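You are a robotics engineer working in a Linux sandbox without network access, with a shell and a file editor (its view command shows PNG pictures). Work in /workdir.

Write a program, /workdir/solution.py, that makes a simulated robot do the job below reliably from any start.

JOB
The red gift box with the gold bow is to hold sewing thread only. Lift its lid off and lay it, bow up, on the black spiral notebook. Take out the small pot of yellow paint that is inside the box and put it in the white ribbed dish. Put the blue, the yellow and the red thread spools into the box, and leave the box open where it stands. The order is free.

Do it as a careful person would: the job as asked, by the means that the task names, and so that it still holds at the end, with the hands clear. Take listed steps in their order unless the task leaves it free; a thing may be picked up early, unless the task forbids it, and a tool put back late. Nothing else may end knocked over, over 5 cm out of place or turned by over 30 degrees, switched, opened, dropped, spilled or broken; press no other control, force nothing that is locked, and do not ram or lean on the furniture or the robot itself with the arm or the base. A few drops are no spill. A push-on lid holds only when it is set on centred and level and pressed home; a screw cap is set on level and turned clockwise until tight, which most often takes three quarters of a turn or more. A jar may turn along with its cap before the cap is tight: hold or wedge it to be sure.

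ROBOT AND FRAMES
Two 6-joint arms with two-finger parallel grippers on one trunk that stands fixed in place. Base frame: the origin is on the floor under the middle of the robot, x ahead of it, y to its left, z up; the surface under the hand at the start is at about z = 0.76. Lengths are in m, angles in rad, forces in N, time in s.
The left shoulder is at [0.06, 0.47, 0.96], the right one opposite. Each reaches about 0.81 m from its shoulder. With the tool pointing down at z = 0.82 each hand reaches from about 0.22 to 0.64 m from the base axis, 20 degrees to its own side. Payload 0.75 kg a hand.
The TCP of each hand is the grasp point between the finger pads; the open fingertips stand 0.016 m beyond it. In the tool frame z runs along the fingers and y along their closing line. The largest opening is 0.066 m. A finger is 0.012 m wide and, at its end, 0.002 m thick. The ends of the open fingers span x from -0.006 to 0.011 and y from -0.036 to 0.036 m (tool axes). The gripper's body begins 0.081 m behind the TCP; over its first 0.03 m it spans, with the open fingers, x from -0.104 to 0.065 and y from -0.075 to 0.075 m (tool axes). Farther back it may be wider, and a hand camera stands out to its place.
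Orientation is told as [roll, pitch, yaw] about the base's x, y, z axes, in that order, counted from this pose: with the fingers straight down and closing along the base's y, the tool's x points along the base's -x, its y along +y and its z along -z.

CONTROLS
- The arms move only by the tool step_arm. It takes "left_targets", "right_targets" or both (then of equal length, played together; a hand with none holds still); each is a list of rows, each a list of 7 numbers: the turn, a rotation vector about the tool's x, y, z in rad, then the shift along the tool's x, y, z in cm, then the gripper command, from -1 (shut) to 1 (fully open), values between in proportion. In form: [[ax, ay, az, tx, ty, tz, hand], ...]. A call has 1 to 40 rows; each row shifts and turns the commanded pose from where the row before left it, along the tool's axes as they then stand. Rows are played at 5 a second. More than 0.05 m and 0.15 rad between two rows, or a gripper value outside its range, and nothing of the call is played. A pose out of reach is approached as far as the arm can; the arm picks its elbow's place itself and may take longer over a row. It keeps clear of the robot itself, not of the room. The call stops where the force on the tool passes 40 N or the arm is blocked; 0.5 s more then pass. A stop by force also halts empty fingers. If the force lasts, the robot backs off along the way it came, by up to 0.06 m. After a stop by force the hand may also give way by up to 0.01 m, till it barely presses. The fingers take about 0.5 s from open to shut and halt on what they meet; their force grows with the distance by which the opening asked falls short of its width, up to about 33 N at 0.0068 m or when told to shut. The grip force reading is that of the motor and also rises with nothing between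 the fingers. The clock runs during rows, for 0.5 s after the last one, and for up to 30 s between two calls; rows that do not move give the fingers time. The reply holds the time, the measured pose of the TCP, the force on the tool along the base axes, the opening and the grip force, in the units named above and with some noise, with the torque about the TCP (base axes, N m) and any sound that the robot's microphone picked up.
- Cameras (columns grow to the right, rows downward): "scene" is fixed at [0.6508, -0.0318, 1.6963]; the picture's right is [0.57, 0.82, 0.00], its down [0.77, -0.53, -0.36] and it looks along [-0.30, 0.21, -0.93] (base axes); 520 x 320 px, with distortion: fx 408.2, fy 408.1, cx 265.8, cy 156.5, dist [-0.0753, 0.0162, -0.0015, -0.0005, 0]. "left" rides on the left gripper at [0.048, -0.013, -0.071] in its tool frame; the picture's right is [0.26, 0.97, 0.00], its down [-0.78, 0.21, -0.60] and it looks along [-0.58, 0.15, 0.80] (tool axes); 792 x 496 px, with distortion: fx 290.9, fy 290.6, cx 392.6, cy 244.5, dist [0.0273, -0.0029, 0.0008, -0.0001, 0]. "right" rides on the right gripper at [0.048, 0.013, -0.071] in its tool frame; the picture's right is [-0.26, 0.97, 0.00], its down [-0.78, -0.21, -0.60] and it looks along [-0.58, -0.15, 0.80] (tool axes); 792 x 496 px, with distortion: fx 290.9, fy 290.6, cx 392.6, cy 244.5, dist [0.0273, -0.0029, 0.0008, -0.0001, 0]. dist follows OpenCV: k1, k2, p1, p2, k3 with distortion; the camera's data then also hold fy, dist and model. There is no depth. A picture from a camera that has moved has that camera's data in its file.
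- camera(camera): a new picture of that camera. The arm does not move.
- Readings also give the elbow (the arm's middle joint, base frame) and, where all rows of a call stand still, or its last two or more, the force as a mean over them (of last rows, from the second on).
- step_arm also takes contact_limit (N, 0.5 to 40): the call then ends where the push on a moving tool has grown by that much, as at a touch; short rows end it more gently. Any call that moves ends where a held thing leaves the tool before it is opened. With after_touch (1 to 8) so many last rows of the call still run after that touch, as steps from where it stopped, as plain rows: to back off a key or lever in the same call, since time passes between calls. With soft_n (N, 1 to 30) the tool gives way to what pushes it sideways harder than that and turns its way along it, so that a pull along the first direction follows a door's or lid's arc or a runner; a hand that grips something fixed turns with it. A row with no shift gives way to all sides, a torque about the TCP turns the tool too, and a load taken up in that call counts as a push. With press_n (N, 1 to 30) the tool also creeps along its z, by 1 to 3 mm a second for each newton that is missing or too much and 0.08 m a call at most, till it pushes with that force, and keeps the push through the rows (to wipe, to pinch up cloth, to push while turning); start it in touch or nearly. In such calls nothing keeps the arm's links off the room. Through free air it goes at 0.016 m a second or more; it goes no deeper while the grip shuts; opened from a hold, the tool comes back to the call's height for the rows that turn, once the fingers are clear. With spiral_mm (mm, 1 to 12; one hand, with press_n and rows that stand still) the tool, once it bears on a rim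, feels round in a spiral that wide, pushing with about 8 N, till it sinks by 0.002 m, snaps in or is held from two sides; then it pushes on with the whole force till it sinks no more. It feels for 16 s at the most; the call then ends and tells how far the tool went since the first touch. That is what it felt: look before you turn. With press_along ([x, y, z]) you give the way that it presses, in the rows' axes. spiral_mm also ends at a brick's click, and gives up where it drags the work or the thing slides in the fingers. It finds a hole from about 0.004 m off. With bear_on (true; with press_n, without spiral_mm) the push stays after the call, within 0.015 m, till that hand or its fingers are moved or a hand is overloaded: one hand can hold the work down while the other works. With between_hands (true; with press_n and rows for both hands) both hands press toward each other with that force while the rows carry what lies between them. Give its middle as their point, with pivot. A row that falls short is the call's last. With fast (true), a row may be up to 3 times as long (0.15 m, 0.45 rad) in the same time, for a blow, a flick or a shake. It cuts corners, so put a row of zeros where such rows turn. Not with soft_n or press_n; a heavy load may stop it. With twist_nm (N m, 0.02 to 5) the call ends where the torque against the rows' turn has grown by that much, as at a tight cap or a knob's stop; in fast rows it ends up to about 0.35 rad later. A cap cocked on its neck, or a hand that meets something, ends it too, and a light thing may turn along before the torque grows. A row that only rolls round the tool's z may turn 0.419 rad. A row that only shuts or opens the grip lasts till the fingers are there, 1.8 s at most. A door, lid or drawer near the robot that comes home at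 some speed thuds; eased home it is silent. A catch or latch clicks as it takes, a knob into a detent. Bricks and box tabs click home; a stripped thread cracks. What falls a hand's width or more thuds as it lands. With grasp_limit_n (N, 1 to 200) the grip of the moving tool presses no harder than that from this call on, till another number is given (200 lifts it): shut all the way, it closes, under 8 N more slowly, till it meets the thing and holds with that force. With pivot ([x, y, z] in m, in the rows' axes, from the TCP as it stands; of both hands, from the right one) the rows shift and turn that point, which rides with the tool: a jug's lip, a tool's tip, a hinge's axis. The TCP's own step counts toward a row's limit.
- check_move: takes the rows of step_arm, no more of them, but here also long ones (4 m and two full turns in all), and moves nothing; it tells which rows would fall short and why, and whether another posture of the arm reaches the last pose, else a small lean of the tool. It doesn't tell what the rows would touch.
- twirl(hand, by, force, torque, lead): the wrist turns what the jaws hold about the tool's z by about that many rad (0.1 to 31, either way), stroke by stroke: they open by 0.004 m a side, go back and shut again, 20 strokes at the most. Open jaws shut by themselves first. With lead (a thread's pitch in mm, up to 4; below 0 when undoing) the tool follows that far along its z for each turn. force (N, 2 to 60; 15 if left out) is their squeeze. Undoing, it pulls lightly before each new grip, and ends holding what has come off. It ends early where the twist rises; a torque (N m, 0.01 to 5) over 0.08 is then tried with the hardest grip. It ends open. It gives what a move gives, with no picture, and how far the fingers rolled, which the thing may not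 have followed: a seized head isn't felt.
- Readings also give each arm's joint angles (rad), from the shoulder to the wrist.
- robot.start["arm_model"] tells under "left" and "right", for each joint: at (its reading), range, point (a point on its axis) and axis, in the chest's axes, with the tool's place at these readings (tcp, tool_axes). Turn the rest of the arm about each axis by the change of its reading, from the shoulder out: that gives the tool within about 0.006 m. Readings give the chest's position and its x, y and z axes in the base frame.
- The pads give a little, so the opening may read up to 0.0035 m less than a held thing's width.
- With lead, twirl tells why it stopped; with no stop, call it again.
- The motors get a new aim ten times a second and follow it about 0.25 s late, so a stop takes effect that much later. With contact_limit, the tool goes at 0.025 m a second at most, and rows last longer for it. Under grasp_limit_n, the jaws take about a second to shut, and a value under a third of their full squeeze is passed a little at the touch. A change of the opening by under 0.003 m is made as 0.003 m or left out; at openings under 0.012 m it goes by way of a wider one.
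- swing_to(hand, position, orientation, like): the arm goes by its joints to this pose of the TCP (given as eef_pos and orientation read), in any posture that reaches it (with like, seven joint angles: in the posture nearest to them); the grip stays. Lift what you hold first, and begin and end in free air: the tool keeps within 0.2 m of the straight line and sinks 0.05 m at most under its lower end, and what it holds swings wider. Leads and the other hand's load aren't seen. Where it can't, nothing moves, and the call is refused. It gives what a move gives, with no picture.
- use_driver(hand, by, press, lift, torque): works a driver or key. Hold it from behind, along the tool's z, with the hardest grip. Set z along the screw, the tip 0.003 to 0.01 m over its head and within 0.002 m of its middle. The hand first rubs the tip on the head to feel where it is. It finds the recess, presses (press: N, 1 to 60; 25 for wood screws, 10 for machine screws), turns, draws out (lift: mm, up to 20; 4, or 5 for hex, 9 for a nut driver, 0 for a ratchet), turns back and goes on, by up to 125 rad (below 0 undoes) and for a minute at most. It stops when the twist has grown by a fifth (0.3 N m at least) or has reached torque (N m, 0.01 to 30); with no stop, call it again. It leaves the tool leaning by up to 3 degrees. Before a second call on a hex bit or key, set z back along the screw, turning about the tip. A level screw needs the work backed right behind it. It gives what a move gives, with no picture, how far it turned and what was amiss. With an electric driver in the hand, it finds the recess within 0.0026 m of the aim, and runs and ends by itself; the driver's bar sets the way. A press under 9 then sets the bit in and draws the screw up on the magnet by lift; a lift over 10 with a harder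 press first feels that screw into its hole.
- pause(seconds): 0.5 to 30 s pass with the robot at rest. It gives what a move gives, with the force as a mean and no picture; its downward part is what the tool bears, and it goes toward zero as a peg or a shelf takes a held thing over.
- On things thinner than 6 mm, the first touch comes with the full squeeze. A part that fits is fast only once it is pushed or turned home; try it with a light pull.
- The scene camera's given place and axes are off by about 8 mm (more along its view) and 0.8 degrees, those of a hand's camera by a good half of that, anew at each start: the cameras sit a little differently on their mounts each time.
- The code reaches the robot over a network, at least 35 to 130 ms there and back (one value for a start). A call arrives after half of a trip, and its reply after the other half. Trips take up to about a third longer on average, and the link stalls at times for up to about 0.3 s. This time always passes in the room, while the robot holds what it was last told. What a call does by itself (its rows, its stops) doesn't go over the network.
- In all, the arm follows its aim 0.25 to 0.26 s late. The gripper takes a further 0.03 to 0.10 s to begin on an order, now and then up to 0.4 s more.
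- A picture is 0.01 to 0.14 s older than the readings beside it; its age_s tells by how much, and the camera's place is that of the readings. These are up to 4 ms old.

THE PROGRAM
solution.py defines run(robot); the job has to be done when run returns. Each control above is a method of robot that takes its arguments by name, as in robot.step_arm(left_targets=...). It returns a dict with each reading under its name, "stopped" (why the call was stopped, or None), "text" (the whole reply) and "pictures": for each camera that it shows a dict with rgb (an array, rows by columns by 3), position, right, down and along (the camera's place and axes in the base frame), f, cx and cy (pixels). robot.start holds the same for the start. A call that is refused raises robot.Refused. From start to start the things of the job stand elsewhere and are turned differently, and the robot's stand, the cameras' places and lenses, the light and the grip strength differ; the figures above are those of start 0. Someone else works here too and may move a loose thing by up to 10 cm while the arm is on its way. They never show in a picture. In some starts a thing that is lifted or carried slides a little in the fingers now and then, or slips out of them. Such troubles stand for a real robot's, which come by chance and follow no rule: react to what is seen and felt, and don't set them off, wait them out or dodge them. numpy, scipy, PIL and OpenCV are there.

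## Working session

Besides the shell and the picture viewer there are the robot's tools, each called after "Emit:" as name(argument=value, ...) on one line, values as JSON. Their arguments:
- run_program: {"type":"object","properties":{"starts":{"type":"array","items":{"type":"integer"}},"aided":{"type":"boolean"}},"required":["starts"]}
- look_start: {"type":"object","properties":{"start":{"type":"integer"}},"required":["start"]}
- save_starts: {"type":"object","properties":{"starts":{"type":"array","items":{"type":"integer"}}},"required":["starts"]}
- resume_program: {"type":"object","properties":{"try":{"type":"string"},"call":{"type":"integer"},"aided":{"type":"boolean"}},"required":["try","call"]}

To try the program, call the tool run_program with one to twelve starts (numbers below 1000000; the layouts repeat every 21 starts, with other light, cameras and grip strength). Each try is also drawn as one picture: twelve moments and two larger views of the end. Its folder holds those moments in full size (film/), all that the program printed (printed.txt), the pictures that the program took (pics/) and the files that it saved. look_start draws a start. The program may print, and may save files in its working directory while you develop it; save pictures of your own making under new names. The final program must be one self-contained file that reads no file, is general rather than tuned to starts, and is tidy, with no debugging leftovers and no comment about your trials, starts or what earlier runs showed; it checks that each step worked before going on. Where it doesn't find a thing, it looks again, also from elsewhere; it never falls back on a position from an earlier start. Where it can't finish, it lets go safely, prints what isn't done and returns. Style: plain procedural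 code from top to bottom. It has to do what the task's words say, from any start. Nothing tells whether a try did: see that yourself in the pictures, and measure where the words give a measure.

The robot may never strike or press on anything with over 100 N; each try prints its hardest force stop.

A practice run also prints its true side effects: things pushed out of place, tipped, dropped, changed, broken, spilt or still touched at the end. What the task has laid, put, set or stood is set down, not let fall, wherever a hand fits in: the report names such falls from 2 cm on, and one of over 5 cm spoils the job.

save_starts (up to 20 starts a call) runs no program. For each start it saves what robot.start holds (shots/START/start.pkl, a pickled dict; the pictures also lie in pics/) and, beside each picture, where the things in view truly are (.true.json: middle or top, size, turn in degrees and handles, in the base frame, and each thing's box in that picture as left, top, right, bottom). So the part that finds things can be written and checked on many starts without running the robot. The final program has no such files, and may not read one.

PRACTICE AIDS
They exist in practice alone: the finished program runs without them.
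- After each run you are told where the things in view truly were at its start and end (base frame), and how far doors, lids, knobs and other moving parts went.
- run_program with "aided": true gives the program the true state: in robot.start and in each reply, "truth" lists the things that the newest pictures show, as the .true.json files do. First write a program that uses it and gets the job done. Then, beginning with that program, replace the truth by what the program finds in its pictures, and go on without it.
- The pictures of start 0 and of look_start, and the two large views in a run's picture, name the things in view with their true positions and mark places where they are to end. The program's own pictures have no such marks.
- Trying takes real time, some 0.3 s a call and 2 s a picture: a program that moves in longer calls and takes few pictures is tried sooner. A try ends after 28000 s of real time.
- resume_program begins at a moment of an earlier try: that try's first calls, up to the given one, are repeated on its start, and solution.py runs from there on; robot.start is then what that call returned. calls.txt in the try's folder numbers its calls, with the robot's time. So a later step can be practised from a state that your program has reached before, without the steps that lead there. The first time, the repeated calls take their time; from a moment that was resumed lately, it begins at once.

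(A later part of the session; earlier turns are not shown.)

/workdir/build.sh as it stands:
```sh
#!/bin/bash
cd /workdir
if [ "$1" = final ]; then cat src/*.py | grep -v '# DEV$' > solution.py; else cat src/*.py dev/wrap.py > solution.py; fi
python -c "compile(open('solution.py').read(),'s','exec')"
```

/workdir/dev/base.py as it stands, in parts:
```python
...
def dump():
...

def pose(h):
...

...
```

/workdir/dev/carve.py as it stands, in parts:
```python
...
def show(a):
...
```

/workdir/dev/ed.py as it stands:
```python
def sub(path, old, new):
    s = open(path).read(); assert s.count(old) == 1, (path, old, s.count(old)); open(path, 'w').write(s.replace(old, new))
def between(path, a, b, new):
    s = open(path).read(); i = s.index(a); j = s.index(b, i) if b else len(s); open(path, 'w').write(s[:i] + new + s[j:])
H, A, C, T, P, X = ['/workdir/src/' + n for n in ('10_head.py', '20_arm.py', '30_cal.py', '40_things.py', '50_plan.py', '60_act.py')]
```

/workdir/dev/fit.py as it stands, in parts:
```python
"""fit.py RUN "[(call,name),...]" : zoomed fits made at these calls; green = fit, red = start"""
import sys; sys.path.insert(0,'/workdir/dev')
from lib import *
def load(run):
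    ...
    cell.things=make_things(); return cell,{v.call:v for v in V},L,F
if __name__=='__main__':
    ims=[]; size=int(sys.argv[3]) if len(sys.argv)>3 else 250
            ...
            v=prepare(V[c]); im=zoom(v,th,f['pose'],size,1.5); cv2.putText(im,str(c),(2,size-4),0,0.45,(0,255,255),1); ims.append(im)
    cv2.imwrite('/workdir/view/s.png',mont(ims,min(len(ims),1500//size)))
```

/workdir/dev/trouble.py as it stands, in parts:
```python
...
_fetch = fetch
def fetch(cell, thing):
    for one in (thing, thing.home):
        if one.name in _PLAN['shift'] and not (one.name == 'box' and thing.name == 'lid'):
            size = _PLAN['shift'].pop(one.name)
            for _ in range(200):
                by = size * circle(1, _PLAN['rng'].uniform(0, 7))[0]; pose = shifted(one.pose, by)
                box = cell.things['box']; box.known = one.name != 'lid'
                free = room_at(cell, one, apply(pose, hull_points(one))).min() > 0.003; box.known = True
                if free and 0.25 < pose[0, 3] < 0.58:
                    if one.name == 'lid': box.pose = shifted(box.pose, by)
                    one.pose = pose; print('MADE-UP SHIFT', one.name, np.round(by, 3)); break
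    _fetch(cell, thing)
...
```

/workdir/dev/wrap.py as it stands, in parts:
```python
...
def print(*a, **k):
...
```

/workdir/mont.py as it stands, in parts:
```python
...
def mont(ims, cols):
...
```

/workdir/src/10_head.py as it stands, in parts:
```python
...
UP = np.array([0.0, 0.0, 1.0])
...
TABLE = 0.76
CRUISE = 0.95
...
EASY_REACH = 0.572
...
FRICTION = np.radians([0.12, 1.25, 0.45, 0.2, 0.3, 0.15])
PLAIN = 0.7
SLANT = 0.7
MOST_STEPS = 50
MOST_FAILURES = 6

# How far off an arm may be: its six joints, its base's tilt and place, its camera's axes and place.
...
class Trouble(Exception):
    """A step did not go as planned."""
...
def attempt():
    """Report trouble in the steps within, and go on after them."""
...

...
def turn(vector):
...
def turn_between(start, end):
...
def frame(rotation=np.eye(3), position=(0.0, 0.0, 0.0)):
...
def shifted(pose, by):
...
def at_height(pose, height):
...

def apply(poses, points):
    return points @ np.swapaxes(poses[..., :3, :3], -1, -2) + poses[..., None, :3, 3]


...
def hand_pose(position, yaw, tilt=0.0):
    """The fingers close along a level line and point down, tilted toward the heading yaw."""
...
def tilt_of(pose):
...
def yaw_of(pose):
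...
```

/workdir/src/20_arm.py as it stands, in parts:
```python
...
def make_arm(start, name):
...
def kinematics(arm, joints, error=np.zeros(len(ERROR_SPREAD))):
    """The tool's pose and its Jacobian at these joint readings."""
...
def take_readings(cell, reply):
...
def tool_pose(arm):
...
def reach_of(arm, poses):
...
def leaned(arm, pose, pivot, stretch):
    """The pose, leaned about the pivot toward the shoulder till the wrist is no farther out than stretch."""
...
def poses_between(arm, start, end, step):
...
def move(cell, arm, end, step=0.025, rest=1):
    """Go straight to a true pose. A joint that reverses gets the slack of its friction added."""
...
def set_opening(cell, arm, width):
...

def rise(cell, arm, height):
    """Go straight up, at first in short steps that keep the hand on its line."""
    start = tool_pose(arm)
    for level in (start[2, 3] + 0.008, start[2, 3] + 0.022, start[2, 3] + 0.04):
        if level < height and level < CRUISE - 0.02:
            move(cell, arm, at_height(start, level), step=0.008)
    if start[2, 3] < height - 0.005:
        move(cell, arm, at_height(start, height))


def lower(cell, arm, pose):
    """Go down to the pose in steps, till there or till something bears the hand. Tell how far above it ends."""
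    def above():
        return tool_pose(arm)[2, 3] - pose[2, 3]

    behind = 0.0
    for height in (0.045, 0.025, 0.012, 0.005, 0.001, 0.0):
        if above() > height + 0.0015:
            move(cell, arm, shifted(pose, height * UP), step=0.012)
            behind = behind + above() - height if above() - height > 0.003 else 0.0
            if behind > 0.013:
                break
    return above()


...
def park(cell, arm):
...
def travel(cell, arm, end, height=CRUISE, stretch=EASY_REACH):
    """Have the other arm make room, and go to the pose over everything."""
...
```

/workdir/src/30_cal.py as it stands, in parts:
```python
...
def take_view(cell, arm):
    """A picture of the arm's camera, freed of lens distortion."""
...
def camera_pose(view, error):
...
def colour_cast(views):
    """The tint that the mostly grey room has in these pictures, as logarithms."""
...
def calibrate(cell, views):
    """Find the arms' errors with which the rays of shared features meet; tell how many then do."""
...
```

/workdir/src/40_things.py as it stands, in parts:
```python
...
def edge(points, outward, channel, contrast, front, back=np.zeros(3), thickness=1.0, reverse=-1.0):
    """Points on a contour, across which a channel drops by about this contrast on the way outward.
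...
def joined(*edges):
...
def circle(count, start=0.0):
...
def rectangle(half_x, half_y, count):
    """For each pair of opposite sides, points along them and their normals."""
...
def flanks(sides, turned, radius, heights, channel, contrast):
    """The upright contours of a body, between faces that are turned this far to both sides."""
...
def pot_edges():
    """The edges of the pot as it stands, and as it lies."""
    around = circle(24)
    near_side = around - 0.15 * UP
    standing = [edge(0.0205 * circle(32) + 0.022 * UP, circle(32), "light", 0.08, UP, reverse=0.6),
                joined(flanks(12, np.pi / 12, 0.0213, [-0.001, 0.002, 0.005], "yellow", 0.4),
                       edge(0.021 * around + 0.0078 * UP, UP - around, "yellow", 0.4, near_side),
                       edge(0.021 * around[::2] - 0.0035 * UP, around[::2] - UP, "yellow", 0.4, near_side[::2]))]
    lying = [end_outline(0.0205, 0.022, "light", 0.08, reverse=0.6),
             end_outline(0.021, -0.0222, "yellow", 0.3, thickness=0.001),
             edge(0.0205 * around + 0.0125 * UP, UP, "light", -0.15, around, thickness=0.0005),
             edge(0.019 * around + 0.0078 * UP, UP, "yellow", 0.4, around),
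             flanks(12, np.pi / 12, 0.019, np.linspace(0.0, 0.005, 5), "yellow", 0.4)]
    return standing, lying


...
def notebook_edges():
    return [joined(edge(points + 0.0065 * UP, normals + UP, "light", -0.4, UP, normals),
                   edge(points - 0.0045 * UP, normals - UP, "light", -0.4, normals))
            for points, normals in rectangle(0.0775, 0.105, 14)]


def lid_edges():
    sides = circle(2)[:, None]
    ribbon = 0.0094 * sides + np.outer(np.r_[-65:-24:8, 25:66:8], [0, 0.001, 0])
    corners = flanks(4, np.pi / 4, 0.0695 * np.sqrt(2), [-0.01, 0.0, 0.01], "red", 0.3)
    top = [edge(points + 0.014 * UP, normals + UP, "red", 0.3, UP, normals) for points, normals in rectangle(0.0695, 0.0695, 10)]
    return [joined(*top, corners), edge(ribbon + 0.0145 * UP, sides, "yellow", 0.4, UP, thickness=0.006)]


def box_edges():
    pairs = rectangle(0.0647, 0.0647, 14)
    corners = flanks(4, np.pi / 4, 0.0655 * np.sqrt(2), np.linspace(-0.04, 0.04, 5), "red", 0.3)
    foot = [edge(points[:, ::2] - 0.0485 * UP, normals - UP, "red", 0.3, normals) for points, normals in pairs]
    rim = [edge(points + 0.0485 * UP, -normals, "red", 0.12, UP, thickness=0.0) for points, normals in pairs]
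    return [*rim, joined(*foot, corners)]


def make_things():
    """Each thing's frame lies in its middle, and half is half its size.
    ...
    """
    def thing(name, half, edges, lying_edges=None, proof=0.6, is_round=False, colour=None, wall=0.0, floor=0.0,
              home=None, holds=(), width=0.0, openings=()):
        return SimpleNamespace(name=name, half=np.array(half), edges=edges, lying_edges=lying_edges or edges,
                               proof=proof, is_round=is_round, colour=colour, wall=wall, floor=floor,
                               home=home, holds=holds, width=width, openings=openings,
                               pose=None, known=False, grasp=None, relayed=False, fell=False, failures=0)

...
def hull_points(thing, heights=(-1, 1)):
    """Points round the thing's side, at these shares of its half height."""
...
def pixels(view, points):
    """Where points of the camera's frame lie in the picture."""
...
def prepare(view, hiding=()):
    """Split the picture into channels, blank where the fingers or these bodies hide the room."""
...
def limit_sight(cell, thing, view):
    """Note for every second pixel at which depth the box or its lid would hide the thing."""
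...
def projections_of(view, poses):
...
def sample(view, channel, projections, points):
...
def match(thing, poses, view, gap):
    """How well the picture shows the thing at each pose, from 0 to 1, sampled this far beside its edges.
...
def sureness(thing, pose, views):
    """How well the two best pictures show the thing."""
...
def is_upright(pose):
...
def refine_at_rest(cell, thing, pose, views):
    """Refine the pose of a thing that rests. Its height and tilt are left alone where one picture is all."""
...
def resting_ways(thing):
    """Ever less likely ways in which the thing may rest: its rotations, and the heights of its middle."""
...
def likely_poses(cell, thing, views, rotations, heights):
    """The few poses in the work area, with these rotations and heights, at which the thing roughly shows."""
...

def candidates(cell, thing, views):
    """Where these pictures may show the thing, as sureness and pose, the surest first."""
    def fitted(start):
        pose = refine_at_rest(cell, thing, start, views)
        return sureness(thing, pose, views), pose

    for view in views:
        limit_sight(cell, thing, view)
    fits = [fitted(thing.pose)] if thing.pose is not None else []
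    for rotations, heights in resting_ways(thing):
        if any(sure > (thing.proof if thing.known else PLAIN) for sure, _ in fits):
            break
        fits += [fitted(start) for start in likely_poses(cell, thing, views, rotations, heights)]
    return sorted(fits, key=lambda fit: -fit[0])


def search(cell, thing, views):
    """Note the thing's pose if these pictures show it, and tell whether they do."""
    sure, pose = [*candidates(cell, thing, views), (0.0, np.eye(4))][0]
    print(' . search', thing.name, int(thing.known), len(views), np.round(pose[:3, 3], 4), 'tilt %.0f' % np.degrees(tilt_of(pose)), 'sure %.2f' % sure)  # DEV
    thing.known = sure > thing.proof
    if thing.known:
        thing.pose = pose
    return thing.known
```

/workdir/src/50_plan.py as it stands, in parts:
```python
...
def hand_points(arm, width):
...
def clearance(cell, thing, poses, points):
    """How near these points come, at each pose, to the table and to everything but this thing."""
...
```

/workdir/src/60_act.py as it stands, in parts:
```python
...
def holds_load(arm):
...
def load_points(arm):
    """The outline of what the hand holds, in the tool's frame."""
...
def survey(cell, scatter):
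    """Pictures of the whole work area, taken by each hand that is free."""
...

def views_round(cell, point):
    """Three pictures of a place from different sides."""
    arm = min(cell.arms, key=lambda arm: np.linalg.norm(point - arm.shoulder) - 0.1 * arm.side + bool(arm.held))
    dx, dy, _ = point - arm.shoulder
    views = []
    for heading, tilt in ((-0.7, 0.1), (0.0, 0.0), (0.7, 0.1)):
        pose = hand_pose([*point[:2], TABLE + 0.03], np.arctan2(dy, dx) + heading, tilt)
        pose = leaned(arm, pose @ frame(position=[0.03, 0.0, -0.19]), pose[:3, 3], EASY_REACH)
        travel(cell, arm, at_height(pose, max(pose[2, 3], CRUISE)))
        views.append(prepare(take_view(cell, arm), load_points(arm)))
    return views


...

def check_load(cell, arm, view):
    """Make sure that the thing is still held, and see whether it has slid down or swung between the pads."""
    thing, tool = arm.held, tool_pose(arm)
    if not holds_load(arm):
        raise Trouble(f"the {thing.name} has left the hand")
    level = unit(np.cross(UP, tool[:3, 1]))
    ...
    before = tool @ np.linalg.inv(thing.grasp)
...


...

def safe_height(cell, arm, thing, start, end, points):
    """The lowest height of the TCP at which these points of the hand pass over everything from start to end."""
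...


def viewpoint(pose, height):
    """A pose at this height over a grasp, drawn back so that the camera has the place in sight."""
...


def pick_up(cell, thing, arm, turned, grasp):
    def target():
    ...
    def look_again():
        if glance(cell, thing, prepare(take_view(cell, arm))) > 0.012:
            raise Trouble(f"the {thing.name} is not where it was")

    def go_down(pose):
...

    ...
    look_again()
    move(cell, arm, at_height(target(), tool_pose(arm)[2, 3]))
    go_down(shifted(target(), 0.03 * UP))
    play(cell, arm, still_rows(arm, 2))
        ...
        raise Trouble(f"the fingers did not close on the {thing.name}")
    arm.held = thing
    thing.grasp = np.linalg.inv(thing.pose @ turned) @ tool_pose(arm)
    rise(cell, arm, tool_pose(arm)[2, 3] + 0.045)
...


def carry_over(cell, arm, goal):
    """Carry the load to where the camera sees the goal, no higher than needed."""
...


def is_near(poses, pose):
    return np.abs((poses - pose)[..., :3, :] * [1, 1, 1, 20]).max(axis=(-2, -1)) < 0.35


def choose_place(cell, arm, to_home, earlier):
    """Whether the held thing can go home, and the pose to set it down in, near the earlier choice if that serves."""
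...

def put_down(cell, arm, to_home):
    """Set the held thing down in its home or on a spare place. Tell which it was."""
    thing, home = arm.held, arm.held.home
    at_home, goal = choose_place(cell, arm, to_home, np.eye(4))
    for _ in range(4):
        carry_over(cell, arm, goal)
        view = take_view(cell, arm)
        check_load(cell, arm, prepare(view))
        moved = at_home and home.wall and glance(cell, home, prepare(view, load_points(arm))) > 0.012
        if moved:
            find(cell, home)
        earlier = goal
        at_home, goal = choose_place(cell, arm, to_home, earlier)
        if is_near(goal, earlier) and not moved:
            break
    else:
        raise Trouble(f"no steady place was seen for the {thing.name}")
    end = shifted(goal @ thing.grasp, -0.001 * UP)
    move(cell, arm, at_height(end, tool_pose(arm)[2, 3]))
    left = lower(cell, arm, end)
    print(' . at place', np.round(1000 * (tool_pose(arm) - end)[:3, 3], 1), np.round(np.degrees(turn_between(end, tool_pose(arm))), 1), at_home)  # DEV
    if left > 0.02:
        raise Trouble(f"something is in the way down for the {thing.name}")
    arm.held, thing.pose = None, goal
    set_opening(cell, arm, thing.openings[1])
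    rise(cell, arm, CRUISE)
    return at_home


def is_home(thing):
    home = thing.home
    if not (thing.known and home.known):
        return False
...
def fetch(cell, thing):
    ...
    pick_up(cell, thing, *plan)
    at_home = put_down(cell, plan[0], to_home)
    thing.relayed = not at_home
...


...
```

View /workdir/start0/pics/000_scene.png

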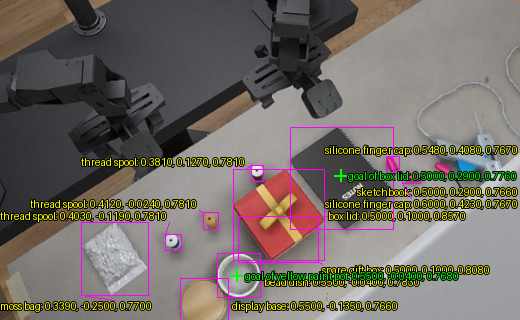

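```bash
cd /workdir; cat > dev/t11.py <<'EOF'
import sys; sys.path.insert(0,'/workdir/dev')
from fit import *
def groups(thing,pose,view,gap=0.0018):
    pr=projections_of(view,pose[None]); eyes=(pose[:3,:3].T@(view.camera[:3,3]-pose[:3,3]))[None]; out=[]; marks=[]
    for one in thing.edges if is_upright(pose) else thing.lying_edges:
        front,back=(eyes@face.T>np.sum(face*one.points,1) for face in one.faces)
        drop=sample(view,one.channel,pr,one.points-min(gap,one.thickness)*one.outward)-sample(view,one.channel,pr,one.points+gap*one.outward)
        facing=front&~back; shown=facing&np.isfinite(drop); h=np.tanh(drop/one.contrast); h=np.maximum(h,-one.reverse*h)
        out.append('%d/%d/%.2f'%(facing.sum(),shown.sum(),h[shown].mean() if shown.any() else 0))
        marks+= [(p,x) for p,x,s in zip(one.points,h[0],shown[0]) if s]
    return out,marks
def zoom2(view,thing,pose,out=370,k=1.4):
    c=apply(np.linalg.inv(view.camera),pose[None,:3,3])[0]; r=k*np.linalg.norm(thing.half[1:])*view.lens[0,0]/max(c[2],0.03); c=pixels(view,c)
    M=np.array([[2*r/out,0,c[0]-r],[0,2*r/out,c[1]-r]],float)
    im=cv2.warpAffine(np.ascontiguousarray(view.rgb[:,:,::-1]),M,(out,out),flags=cv2.INTER_CUBIC|cv2.WARP_INVERSE_MAP)
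    g,marks=groups(thing,pose,view)
    for p,x in marks:
        q=(pixels(view,apply(np.linalg.inv(view.camera)@pose,p[None])[0])-c+r)*out/(2*r)
        cv2.circle(im,(int(q[0]),int(q[1])),2,(0,255,0) if x>0.6 else (0,255,255) if x>0.25 else (255,0,255),-1)
    cv2.putText(im,'%.2f '%match(thing,pose[None],view,0.0018)[0]+' '.join(g),(2,12),0,0.4,(255,255,0),1)
    return im
if __name__=='__main__':
    ims=[]
    for run,at,name in eval(sys.argv[1]):
        cell,V,L,F=load(run); vs=list(V.values())[:14]
        for a in cell.arms: a.cast=colour_cast([v for v in vs if v.arm is a])
        for n in ('lid','box'):
            fs=[f for f in F if f['name']==n and not f['held'] and f['at']<=at and len(f['calls'])<14]
            if fs: cell.things[n].pose,cell.things[n].known=fs[-1]['pose'],True
        f=[f for f in F if f['at']==at and f['name'].startswith(name) and not f['held']][0]; th=cell.things[f['name']]
        for c in f['calls'][:3]:
            v=prepare(V[c]); limit_sight(cell,th,v); ims.append(zoom2(v,th,f['pose']))
    cv2.imwrite('/workdir/view/s.png',mont(ims,4))
EOF
python dev/t11.py "[('013_start13',70,'note'),('013_start13',109,'pot'),('013_start18',390,'yellow'),('013_start18',88,'pot'),('013_start13',437,'lid'),('013_start13',211,'blue')]"
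```

```text
(no output)
```

View /workdir/view/s.png

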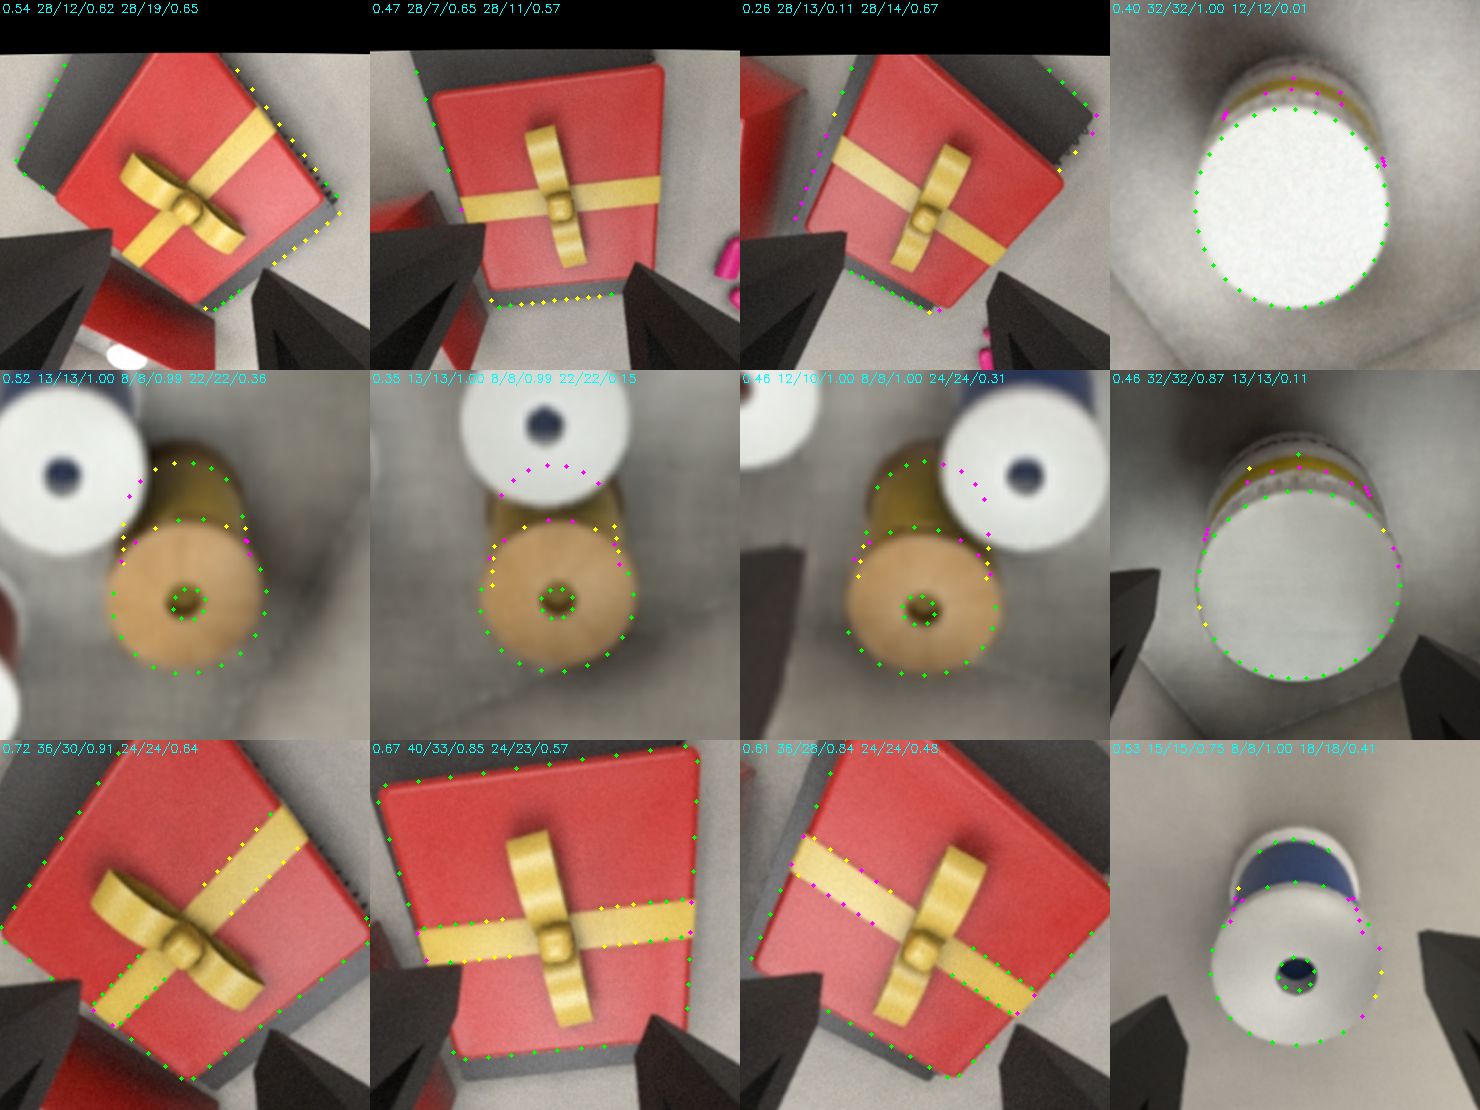

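```bash
cd /workdir; pkill -f bench.py; cat > /tmp/e.py <<'EOF'
import sys; sys.path.insert(0,'/workdir/dev')
from ed import *
sub(T,'''normals + UP, "light", -0.4, UP, normals),
                   edge(points - 0.0045 * UP, normals - UP, "light", -0.4, normals))''','''normals + UP, "light", -0.25, UP, normals),
                   edge(points - 0.0045 * UP, normals - UP, "light", -0.25, normals))''')
between(T,'def lid_edges','def box_edges','''def lid_edges():
    sides = circle(2)[:, None]
    ribbon = 0.0094 * sides + np.outer(np.r_[-65:-24:8, 25:66:8], [0, 0.001, 0])
    corners = flanks(4, np.pi / 4, 0.0695 * np.sqrt(2), [-0.01, 0.0, 0.01], "red", 0.3)
    along, across = (edge(points + 0.014 * UP, normals + UP, "red", 0.3, UP, normals)
                     for points, normals in rectangle(0.0695, 0.0695, 10))
    return [joined(along, corners), across, edge(ribbon + 0.0145 * UP, sides, "yellow", 0.25, UP, thickness=0.006)]


''')
sub(T,'''joined(flanks(12, np.pi / 12, 0.0213, [-0.001, 0.002, 0.005], "yellow", 0.4),
                       edge(0.021 * around + 0.0078 * UP, UP - around, "yellow", 0.4, near_side),
''','''joined(edge(0.021 * around + 0.0078 * UP, UP - around, "yellow", 0.4, near_side, thickness=0.001),
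                       flanks(12, np.pi / 12, 0.0213, [-0.001, 0.002, 0.005], "yellow", 0.4),
''')
EOF
python /tmp/e.py
cat > dev/bench.py <<'EOF'
"""true and false scores in recorded view sets: bench.py SHARE RUN..."""
import sys,time,collections; sys.path.insert(0,'/workdir/dev')
from slide import *
import lib
cv2.setNumThreads(1)
lib.print=lambda *a:None
rows=[]
for run in sys.argv[2:]:
    cell,V,L,F=load(run); vs=list(V.values())[:14]; N=open(f'/workdir/runs/{run}/notes.txt').read()
    for a in cell.arms: a.cast=colour_cast([v for v in vs if v.arm is a])
    th=cell.things; t0=time.time(); groups=collections.OrderedDict()
    for f in F:
        if not f['held']: groups.setdefault((f['at'],tuple(f['calls'])),collections.OrderedDict()).setdefault(f['name'],[]).append(f)
    for (at,calls),by in groups.items():
        views=[prepare(V[c]) for c in calls]
        for name,fs in by.items():
            t=th[name]
            if name in('box','dish') and len(views)==1:
                h=[f for f in F if f['held'] and f['at']==at][0]; tool=kinematics(views[0].arm,views[0].joints,views[0].arm.error)[0]
                prepare(views[0],[apply(np.linalg.inv(tool)@h['pose'],1.08*hull_points(th[h['name']]))])
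            for v in views: limit_sight(cell,t,v)
            if len(views)==14:
                pose=max((f['pose'] for f in fs),key=lambda p:sureness(t,p,views)); sure=sureness(t,pose,views)
            else:
                pose=refine_at_rest(cell,t,fs[0]['start'],views); sure=sureness(t,pose,views)
            if len(views)==3 and cell.random.random()<float(sys.argv[1]):
                t.pose,t.known=None,False; c=lib.candidates(cell,t,views)
                ok=c and np.linalg.norm((c[0][1]-pose)[:3,3])<0.005
                rows.append((run,at,name,3,'found' if ok else 'missed',c[0][0] if c else 0,c[0][1][:3,3] if c else pose[:3,3]))
            t.pose,t.known=pose,True; rows.append((run,at,name,len(views),'true',sure,pose[:3,3]))
            if name=='lid' and len(views)==14: th['box'].pose=at_height(pose,0.8085); th['box'].known=True
            # the same thing believed to be 2..10 cm off
            for k in range(4 if len(views)<14 else 0):
                way=circle(1,yaw_of(pose)+k*np.pi/2+cell.random.normal(0,0.15))[0]*cell.random.uniform(0.02,0.08)
                p=refine_at_rest(cell,t,shifted(pose,way),views)
                if np.linalg.norm((p-pose)[:3,3])>0.012: rows.append((run,at,name,len(views),'off',sureness(t,p,views),p[:3,3]))
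        if len(views)==3 and cell.random.random()<0.5*float(sys.argv[1]):
            for name in ('pot','blue spool','yellow spool','red spool','dish','lid'):
                t=th[name]; true=t.pose if t.pose is not None else at_height(th['box'].pose,0.7865); keep=t.pose,t.known; t.pose,t.known=None,False
                lib.PLAIN=2; c=[c for c in lib.candidates(cell,t,views) if np.linalg.norm((c[1]-true)[:2,3])>0.03]; lib.PLAIN=0.7
                t.pose,t.known=keep
                if c: rows.append((run,at,name,len(views),'false',c[0][0],np.r_[c[0][1][:3,3],np.degrees(tilt_of(c[0][1]))]))
        for v in views: v.channels=None
    pickle.dump([r for r in rows if r[0]==run],open(f'/workdir/dev/bench_{run}.pkl','wb')); print(run,'%.0fs'%(time.time()-t0),flush=True)
EOF
cat > dev/bsum.py <<'EOF'
import pickle,glob,collections,numpy as np,sys
R=[r for f in glob.glob('/workdir/dev/bench_*.pkl') for r in pickle.load(open(f,'rb'))]
D=collections.defaultdict(list)
for r in R: D[(r[2],r[3],r[4])].append(r)
for name in sorted({k[0] for k in D}):
    for n in (1,3,14):
        s=''
        for kind in ('true','off','false','found','missed'):
            v=[r[5] for r in D.get((name,n,kind),[])]
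            if v: s+=f' | {kind} ({len(v)}) '+' '.join('%.2f'%x for x in np.percentile(v,[0,10,50] if kind=='true' else [0] if kind=='found' else [90,100]))
        if s: print(name,n,s)
if len(sys.argv)>1:
    for r in sorted([r for r in R if r[4] not in('true','found') and r[3]<14],key=lambda r:-r[5])[:int(sys.argv[1])]: print(r[:5],'%.2f'%r[5],np.round(r[6],3))
EOF
rm dev/bench_*.pkl; export OMP_NUM_THREADS=1 OPENBLAS_NUM_THREADS=1
nohup python dev/bench.py 0.4 013_start13 013_start15 015_start1001 015_start3004 013_start14 013_start20 > /tmp/b1.txt 2>&1 &
nohup python dev/bench.py 0.4 013_start18 013_start30 015_start2002 015_start4005 013_start16 013_start38 > /tmp/b2.txt 2>&1 &
sleep 5; echo started
```

```text
started
```

```bash
cd /workdir; cat > /tmp/e.py <<'EOF'
import sys; sys.path.insert(0,'/workdir/dev')
from ed import *
sub(H,'''PLAIN = 0.7
SLANT = 0.7
MOST_STEPS = 50
MOST_FAILURES = 6
''','''MOST_SLANT = 0.7
MOST_STEPS = 50
MOST_FAILURES = 6

# How sure a match has to be: to end a search, to count in an overview, in close pictures, and in one glance.
PLAIN, FAR_PROOF, PROOF, GLIMPSE = 0.7, 0.63, 0.53, 0.36
LAST_PLACE_CREDIT = 0.12
''')
sub(P,'< SLANT','< MOST_SLANT')
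sub(H,'''def apply(poses''','''def raised(hand, by):
    """A hand's pose this much higher, on a way that is square to the fingers' closing line."""
    way = UP - hand[2, 1] * hand[:3, 1]
    return shifted(hand, by * way / way[2])


def apply(poses''')
between(A,'def rise(','def lower(','''def rise(cell, arm, height):
    """Go up, at first in short steps that keep the hand on its line."""
    start = clear = tool_pose(arm)
    for by in (0.008, 0.022, 0.04):
        if start[2, 3] + by < min(height, CRUISE - 0.02):
            clear = raised(start, by)
            move(cell, arm, clear, step=0.008)
    if start[2, 3] < height - 0.005:
        move(cell, arm, at_height(clear, height))


''')
sub(A,'move(cell, arm, shifted(pose, height * UP), step=0.012)','move(cell, arm, raised(pose, height), step=0.012)')
sub(T,'lying_edges=None, proof=0.6, is_round=False, colour=None, wall=0.0, floor=0.0,','lying_edges=None, is_round=False, colour=None, wall=0.0, floor=0.0,')
sub(T,'proof=proof, is_round','is_round')
between(T,'def candidates(',None,'''def candidates(cell, thing, views):
    """Where these pictures may show the thing, as sureness and pose, the surest first."""
    def fitted(start, credit=0.0):
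        pose = refine_at_rest(cell, thing, start, views)
        return sureness(thing, pose, views) + credit, pose

    for view in views:
        limit_sight(cell, thing, view)
    fits = [] if thing.pose is None else [fitted(thing.pose, LAST_PLACE_CREDIT * thing.known)]
    for rotations, heights in resting_ways(thing):
        if any(sure > PLAIN for sure, _ in fits):
            break
        fits += [fitted(start) for start in likely_poses(cell, thing, views, rotations, heights)]
    return sorted(fits, key=lambda fit: -fit[0])


def search(cell, thing, views, needed):
    """Note the thing's pose if these pictures show it, and tell whether they do."""
    sure, pose = [*candidates(cell, thing, views), (0.0, np.eye(4))][0]
    print(' . search', thing.name, int(thing.known), len(views), np.round(pose[:3, 3], 4), 'tilt %.0f' % np.degrees(tilt_of(pose)), 'sure %.2f' % sure)  # DEV
    thing.known = sure > needed
    if thing.known:
        thing.pose = pose
    return thing.known
''')
between(X,'def views_round(','def check_load(','''def look_for(cell, things, turned=0.0):
    """Look at the first thing's place from three sides, and return those of the things that don't show."""
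    place = things[0].pose[:3, 3]
    arm = min(cell.arms, key=lambda arm: np.linalg.norm(place - arm.shoulder) - 0.1 * arm.side + bool(arm.held))
    dx, dy, _ = place - arm.shoulder
    views = []
    for heading, tilt in ((-0.7, 0.1), (0.0, 0.0), (0.7, 0.1)):
        pose = hand_pose([*place[:2], TABLE + 0.03], np.arctan2(dy, dx) + heading + turned, tilt)
        pose = leaned(arm, pose @ frame(position=[0.03, 0.0, -0.19]), pose[:3, 3], EASY_REACH)
        travel(cell, arm, at_height(pose, max(pose[2, 3], CRUISE)))
        views.append(prepare(take_view(cell, arm), load_points(arm)))
    return [thing for thing in things if not search(cell, thing, views, PROOF)]


def standing_in(box, thing):
    return at_height(box.pose, TABLE + box.floor + thing.half[2])


def hints(cell, thing):
    """Poses at which a lost thing may be: its last one, one in the box, and those that new overviews suggest."""
    if thing.pose is not None:
        yield thing.pose
    if thing.is_round and thing.home:
        yield standing_in(cell.things["box"], thing)
    for _ in range(2):
        cell.overview = [prepare(view) for view in survey(cell, 1.0)]
        yield from (pose for _, pose in candidates(cell, thing, cell.overview)[:2])


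def find(cell, *things):
    """Look for things near the first one's last place, and follow every hint of those that don't show there."""
    for thing in things if things[0].pose is None else look_for(cell, things):
        for thing.pose in hints(cell, thing):
            if not look_for(cell, [thing], cell.random.uniform(-0.9, 0.9)):
                break
        else:
            raise Trouble(f"the {thing.name} was not found")


def inspect(cell, home):
    """Look for a home and for what is believed to rest there."""
    find(cell, home, *[thing for thing in cell.things.values() if thing.home is home and is_home(thing)])


def is_home(thing):
    home = thing.home
    if not (thing.known and home.known):
        return False
    local = np.linalg.inv(home.pose) @ thing.pose
    off = np.abs(local[:3, 3])
    if home.name == "notebook":
        return off[0] < 0.02 and off[1] < 0.04 and off[2] < 0.028 and tilt_of(local) < 0.07
    if home.name == "dish":
        return np.hypot(*off[:2]) < 0.018 and off[2] < 0.013 and tilt_of(local) < 0.3
    return max(off[:2]) < 0.055 and off[2] < 0.035


def note_closed_box(cell):
    """Till the lid has been lifted, the box stands under it."""
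    lid, box = cell.things["lid"], cell.things["box"]
    if lid.grasp is None:
        box.pose, box.known = frame(turn(yaw_of(lid.pose) * UP), [*lid.pose[:2, 3], TABLE + box.half[2]]), True


def get_bearings(cell):
    """Calibrate the arms, find what shows, and take the height of the table from the closed box."""
    lid = cell.things["lid"]
    views = survey(cell, 0.0)
    for _ in range(2):
        if calibrate(cell, views) >= 80:
            break
        views += survey(cell, 1.0)
    for arm in cell.arms:
        arm.cast = colour_cast([view for view in views if view.arm is arm])
    cell.overview = [prepare(view) for view in views]
    if not search(cell, lid, cell.overview, FAR_PROOF):
        find(cell, lid)
    too_high = lid.pose[2, 3] - (TABLE + 0.0855)
    for arm in cell.arms:
        arm.error[10] -= too_high
    for view in cell.overview:
        view.camera = camera_pose(view, view.arm.error)
    lid.pose = shifted(lid.pose, -too_high * UP)
    note_closed_box(cell)
    for thing in cell.things.values():
        if thing.name not in ("lid", "box", "pot"):
            search(cell, thing, cell.overview, FAR_PROOF)


def glance(cell, thing, view):
    """Tell whether one close picture shows the thing where it should be, and if so correct its pose."""
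    limit_sight(cell, thing, view)
    pose = refine_at_rest(cell, thing, thing.pose, [view])
    print(' . glance', thing.name, np.round(1000 * (pose - thing.pose)[:3, 3], 1), 'sure %.2f' % sureness(thing, pose, [view]))  # DEV
    shows = sureness(thing, pose, [view]) > GLIMPSE and np.linalg.norm((pose - thing.pose)[:3, 3]) < 0.012
    if shows:
        thing.pose = pose
    return shows


''')
between(X,'def safe_height(','def viewpoint(','')
sub(X,'if glance(cell, thing, prepare(take_view(cell, arm))) > 0.012:','if not glance(cell, thing, prepare(take_view(cell, arm))):')
sub(X,'''    move(cell, arm, at_height(target(), tool_pose(arm)[2, 3]))
    go_down(shifted(target(), 0.03 * UP))''','''    move(cell, arm, at_height(raised(target(), 0.06), tool_pose(arm)[2, 3]))
    go_down(raised(target(), 0.03))''')
sub(X,'''    arm.held = thing
''','''    arm.held, thing.known = thing, False
''')
between(X,'def carry_over(','def is_near(','''def carry_over(cell, arm, goal, at_home):
    """Carry the load, no higher than needed, to where the camera sees the goal and any rim around it."""
    thing, home = arm.held, arm.held.home
    start, end = tool_pose(arm), goal @ thing.grasp
    rim = frame(end[:3, :3], home.pose[:3, 3] + home.half[2] * UP) @ frame(position=[home.half[0] - 0.03, 0, 0])
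    points = np.concatenate([hand_points(arm, arm.width), *load_points(arm)])
    for height in [*np.arange(max(start[2, 3], end[2, 3] + 0.045), CRUISE, 0.01), CRUISE]:
        stop = viewpoint(rim if at_home and home.wall else end, height)
        path = [*poses_between(arm, at_height(start, height), stop, 0.01),
                *poses_between(arm, stop, at_height(end, height), 0.01)]
        if clearance(cell, thing, np.array(path), points).min() > 0.02:
            break
    travel(cell, arm, stop, height, reach_of(arm, shifted(end, 0.005 * UP)))


''')
between(X,'def put_down(','def fetch(','''def put_down(cell, arm, to_home):
    """Set the held thing down in its home or on a spare place. Tell which it was."""
    thing, home = arm.held, arm.held.home
    at_home, goal = choose_place(cell, arm, to_home, np.eye(4))
    found_anew = False
    for _ in range(4):
        carry_over(cell, arm, goal, at_home)
        view = take_view(cell, arm)
        check_load(cell, arm, prepare(view))
        lost = at_home and home.wall and not glance(cell, home, prepare(view, load_points(arm))) and not found_anew
        if lost:
            inspect(cell, home)
            found_anew = True
        earlier = goal
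        at_home, goal = choose_place(cell, arm, to_home, earlier)
        if is_near(goal, earlier) and not lost:
            break
    else:
        raise Trouble(f"no steady place was seen for the {thing.name}")
    end = shifted(goal @ thing.grasp, -0.001 * UP)
    move(cell, arm, at_height(raised(end, 0.045), tool_pose(arm)[2, 3]))
    left = lower(cell, arm, end)
    print(' . at place', np.round(1000 * (tool_pose(arm) - end)[:3, 3], 1), np.round(np.degrees(turn_between(end, tool_pose(arm))), 1), at_home)  # DEV
    if left > 0.02:
        raise Trouble(f"something is in the way down for the {thing.name}")
    arm.held, thing.pose, thing.known, thing.fell = None, goal, True, False
    set_opening(cell, arm, thing.openings[1])
    rise(cell, arm, CRUISE)
    return at_home


''')
between(X,'    at_home = put_down(cell, plan[0], to_home)',None,'''    thing.relayed = not put_down(cell, plan[0], to_home)
    if thing.relayed:
        find(cell, thing)
    else:
        inspect(cell, thing.home)
        if not is_home(thing):
            raise Trouble(f"the {thing.name} does not rest in its place as it should")


def let_go(cell, arm):
    """Set down what the hand still holds, on bare table or else where it is, and get the hand clear."""
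    thing = arm.held
    if holds_load(arm):
        with attempt():
            rise(cell, arm, tool_pose(arm)[2, 3] + 0.045)
            put_down(cell, arm, False)
    if arm.held:
        thing.pose, thing.fell = tool_pose(arm) @ np.linalg.inv(thing.grasp), True
        if holds_load(arm):
            with attempt():
                lower(cell, arm, shifted(tool_pose(arm), (TABLE + thing.half[2] - thing.pose[2, 3]) * UP))
        arm.held = None
    if arm.grip == -1:
        set_opening(cell, arm, arm.width + 0.012)
    with attempt():
        rise(cell, arm, CRUISE)


# ---------------------------------------------------------------- the job

def undone(cell):
    """The things that aren't home. The lid and the pot are also set down anew where they have fallen into place."""
    return [thing for thing in cell.things.values()
            if thing.home and (not is_home(thing) or thing.fell and thing.home.name != "box")]


def next_thing(cell):
    """The lid and then the pot while they are at the box; after them, the thing that has failed least."""
    box = cell.things["box"]
    for thing in undone(cell):
        if thing.home is not box and (thing.pose is None or np.linalg.norm((thing.pose - box.pose)[:2, 3]) < 0.1):
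            return thing
    return min(undone(cell), key=lambda thing: thing.failures, default=None)


def advance(cell, thing):
    """Do the next step that brings the thing home."""
    box = cell.things["box"]
    if thing.name == "pot" and thing.pose is None:
        thing.pose = standing_in(box, thing)
        find(cell, box, thing)
    elif not thing.known:
        find(cell, thing)
    elif not thing.home.known:
        find(cell, thing.home)
    else:
        note_closed_box(cell)
        fetch(cell, thing)


def work(cell):
    for _ in range(MOST_STEPS):
        thing = next_thing(cell)
        if thing and thing.failures == MOST_FAILURES:
            return
        try:
            if thing:
                advance(cell, thing)
                continue
            for name in ("notebook", "dish", "box"):
                inspect(cell, cell.things[name])
            if not undone(cell):
                return
        except Trouble as trouble:
            print(f"Trouble: {trouble}.")
            for arm in cell.arms:
                let_go(cell, arm)
            if thing:
                thing.known, thing.failures = False, thing.failures + 1


def run(robot):
    cell = SimpleNamespace(robot=robot, arms=[make_arm(robot.start, name) for name in ("left", "right")],
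                           things=make_things(), overview=[], random=np.random.default_rng(0))
    take_readings(cell, robot.start)
    with attempt():
        get_bearings(cell)
        work(cell)
        for arm in cell.arms:
            park(cell, arm)
    for thing in undone(cell):
        print(f"Not done: the {thing.name} is not set in its place, the {thing.home.name}.")
''')
EOF
python /tmp/e.py; ./build.sh; sleep 400; cat /tmp/b1.txt /tmp/b2.txt; python dev/bsum.py 14
```

```text
013_start13 131s
013_start15 100s
015_start1001 139s
015_start3004 89s
013_start18 82s
013_start30 78s
015_start2002 94s
015_start4005 108s
013_start16 61s
blue spool 1  | true (28) 0.50 0.53 0.60 | off (112) 0.19 0.33
blue spool 3  | true (23) 0.51 0.57 0.60 | off (85) 0.25 0.34 | false (14) 0.43 0.43 | found (10) 0.51
blue spool 14  | true (9) 0.70 0.71 0.73
box 1  | true (27) 0.44 0.45 0.64 | off (108) 0.25 0.45
box 3  | true (45) 0.69 0.74 0.75 | off (167) 0.27 0.44 | found (16) 0.72
dish 1  | true (10) 0.50 0.52 0.73 | off (40) 0.20 0.24
dish 3  | true (18) 0.86 0.87 0.88 | off (68) 0.15 0.20 | false (26) 0.27 0.33 | found (1) 0.87
dish 14  | true (9) 0.81 0.82 0.85
lid 1  | true (18) 0.64 0.65 0.70 | off (72) 0.38 0.44
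lid 3  | true (18) 0.69 0.70 0.76 | off (51) 0.41 0.44 | false (26) 0.49 0.66 | found (2) 0.72
lid 14  | true (9) 0.57 0.67 0.74
notebook 3  | true (18) 0.63 0.65 0.69 | off (42) 0.34 0.50 | found (5) 0.63
notebook 14  | true (11) 0.72 0.75 0.77
pot 1  | true (38) 0.43 0.66 0.72 | off (152) 0.37 0.47
pot 3  | true (37) 0.64 0.67 0.71 | off (142) 0.32 0.40 | false (26) 0.41 0.43 | found (11) 0.71
red spool 1  | true (24) 0.53 0.59 0.63 | off (95) 0.20 0.37
red spool 3  | true (21) 0.54 0.57 0.64 | off (75) 0.26 0.34 | false (26) 0.49 0.50 | found (10) 0.60
red spool 14  | true (9) 0.70 0.72 0.74
yellow spool 1  | true (28) 0.64 0.66 0.69 | off (110) 0.16 0.28
yellow spool 3  | true (23) 0.49 0.56 0.66 | off (84) 0.23 0.30 | false (24) 0.40 0.42 | found (8) 0.55
yellow spool 14  | true (9) 0.73 0.74 0.74
('015_start1001', 391, 'lid', 3, 'false') 0.66 [0.501 0.325 0.772 9.591]
('015_start2002', 350, 'lid', 3, 'false') 0.52 [0.51  0.259 0.785 2.707]
('013_start30', 71, 'notebook', 3, 'off') 0.50 [0.386 0.323 0.753]
('015_start2002', 362, 'red spool', 3, 'false') 0.50 [ 0.557  0.449  0.772 90.   ]
('013_start15', 352, 'red spool', 3, 'false') 0.49 [ 0.554  0.412  0.77  90.   ]
('013_start30', 405, 'lid', 3, 'false') 0.49 [0.301 0.31  0.79  4.293]
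('013_start18', 402, 'red spool', 3, 'false') 0.49 [ 0.541  0.401  0.775 90.   ]
('013_start13', 425, 'lid', 3, 'false') 0.49 [ 0.458  0.297  0.804 34.239]
('013_start18', 402, 'lid', 3, 'false') 0.49 [0.417 0.283 0.79  5.918]
('015_start2002', 362, 'lid', 3, 'false') 0.49 [0.43  0.332 0.789 5.912]
('015_start3004', 438, 'red spool', 3, 'false') 0.48 [ 0.606  0.456  0.772 90.   ]
('015_start1001', 385, 'lid', 3, 'false') 0.48 [0.496 0.226 0.777 5.636]
('015_start3004', 456, 'lid', 3, 'false') 0.48 [0.355 0.404 0.79  4.302]
('013_start13', 329, 'lid', 3, 'false') 0.47 [0.453 0.182 0.789 6.201]
```

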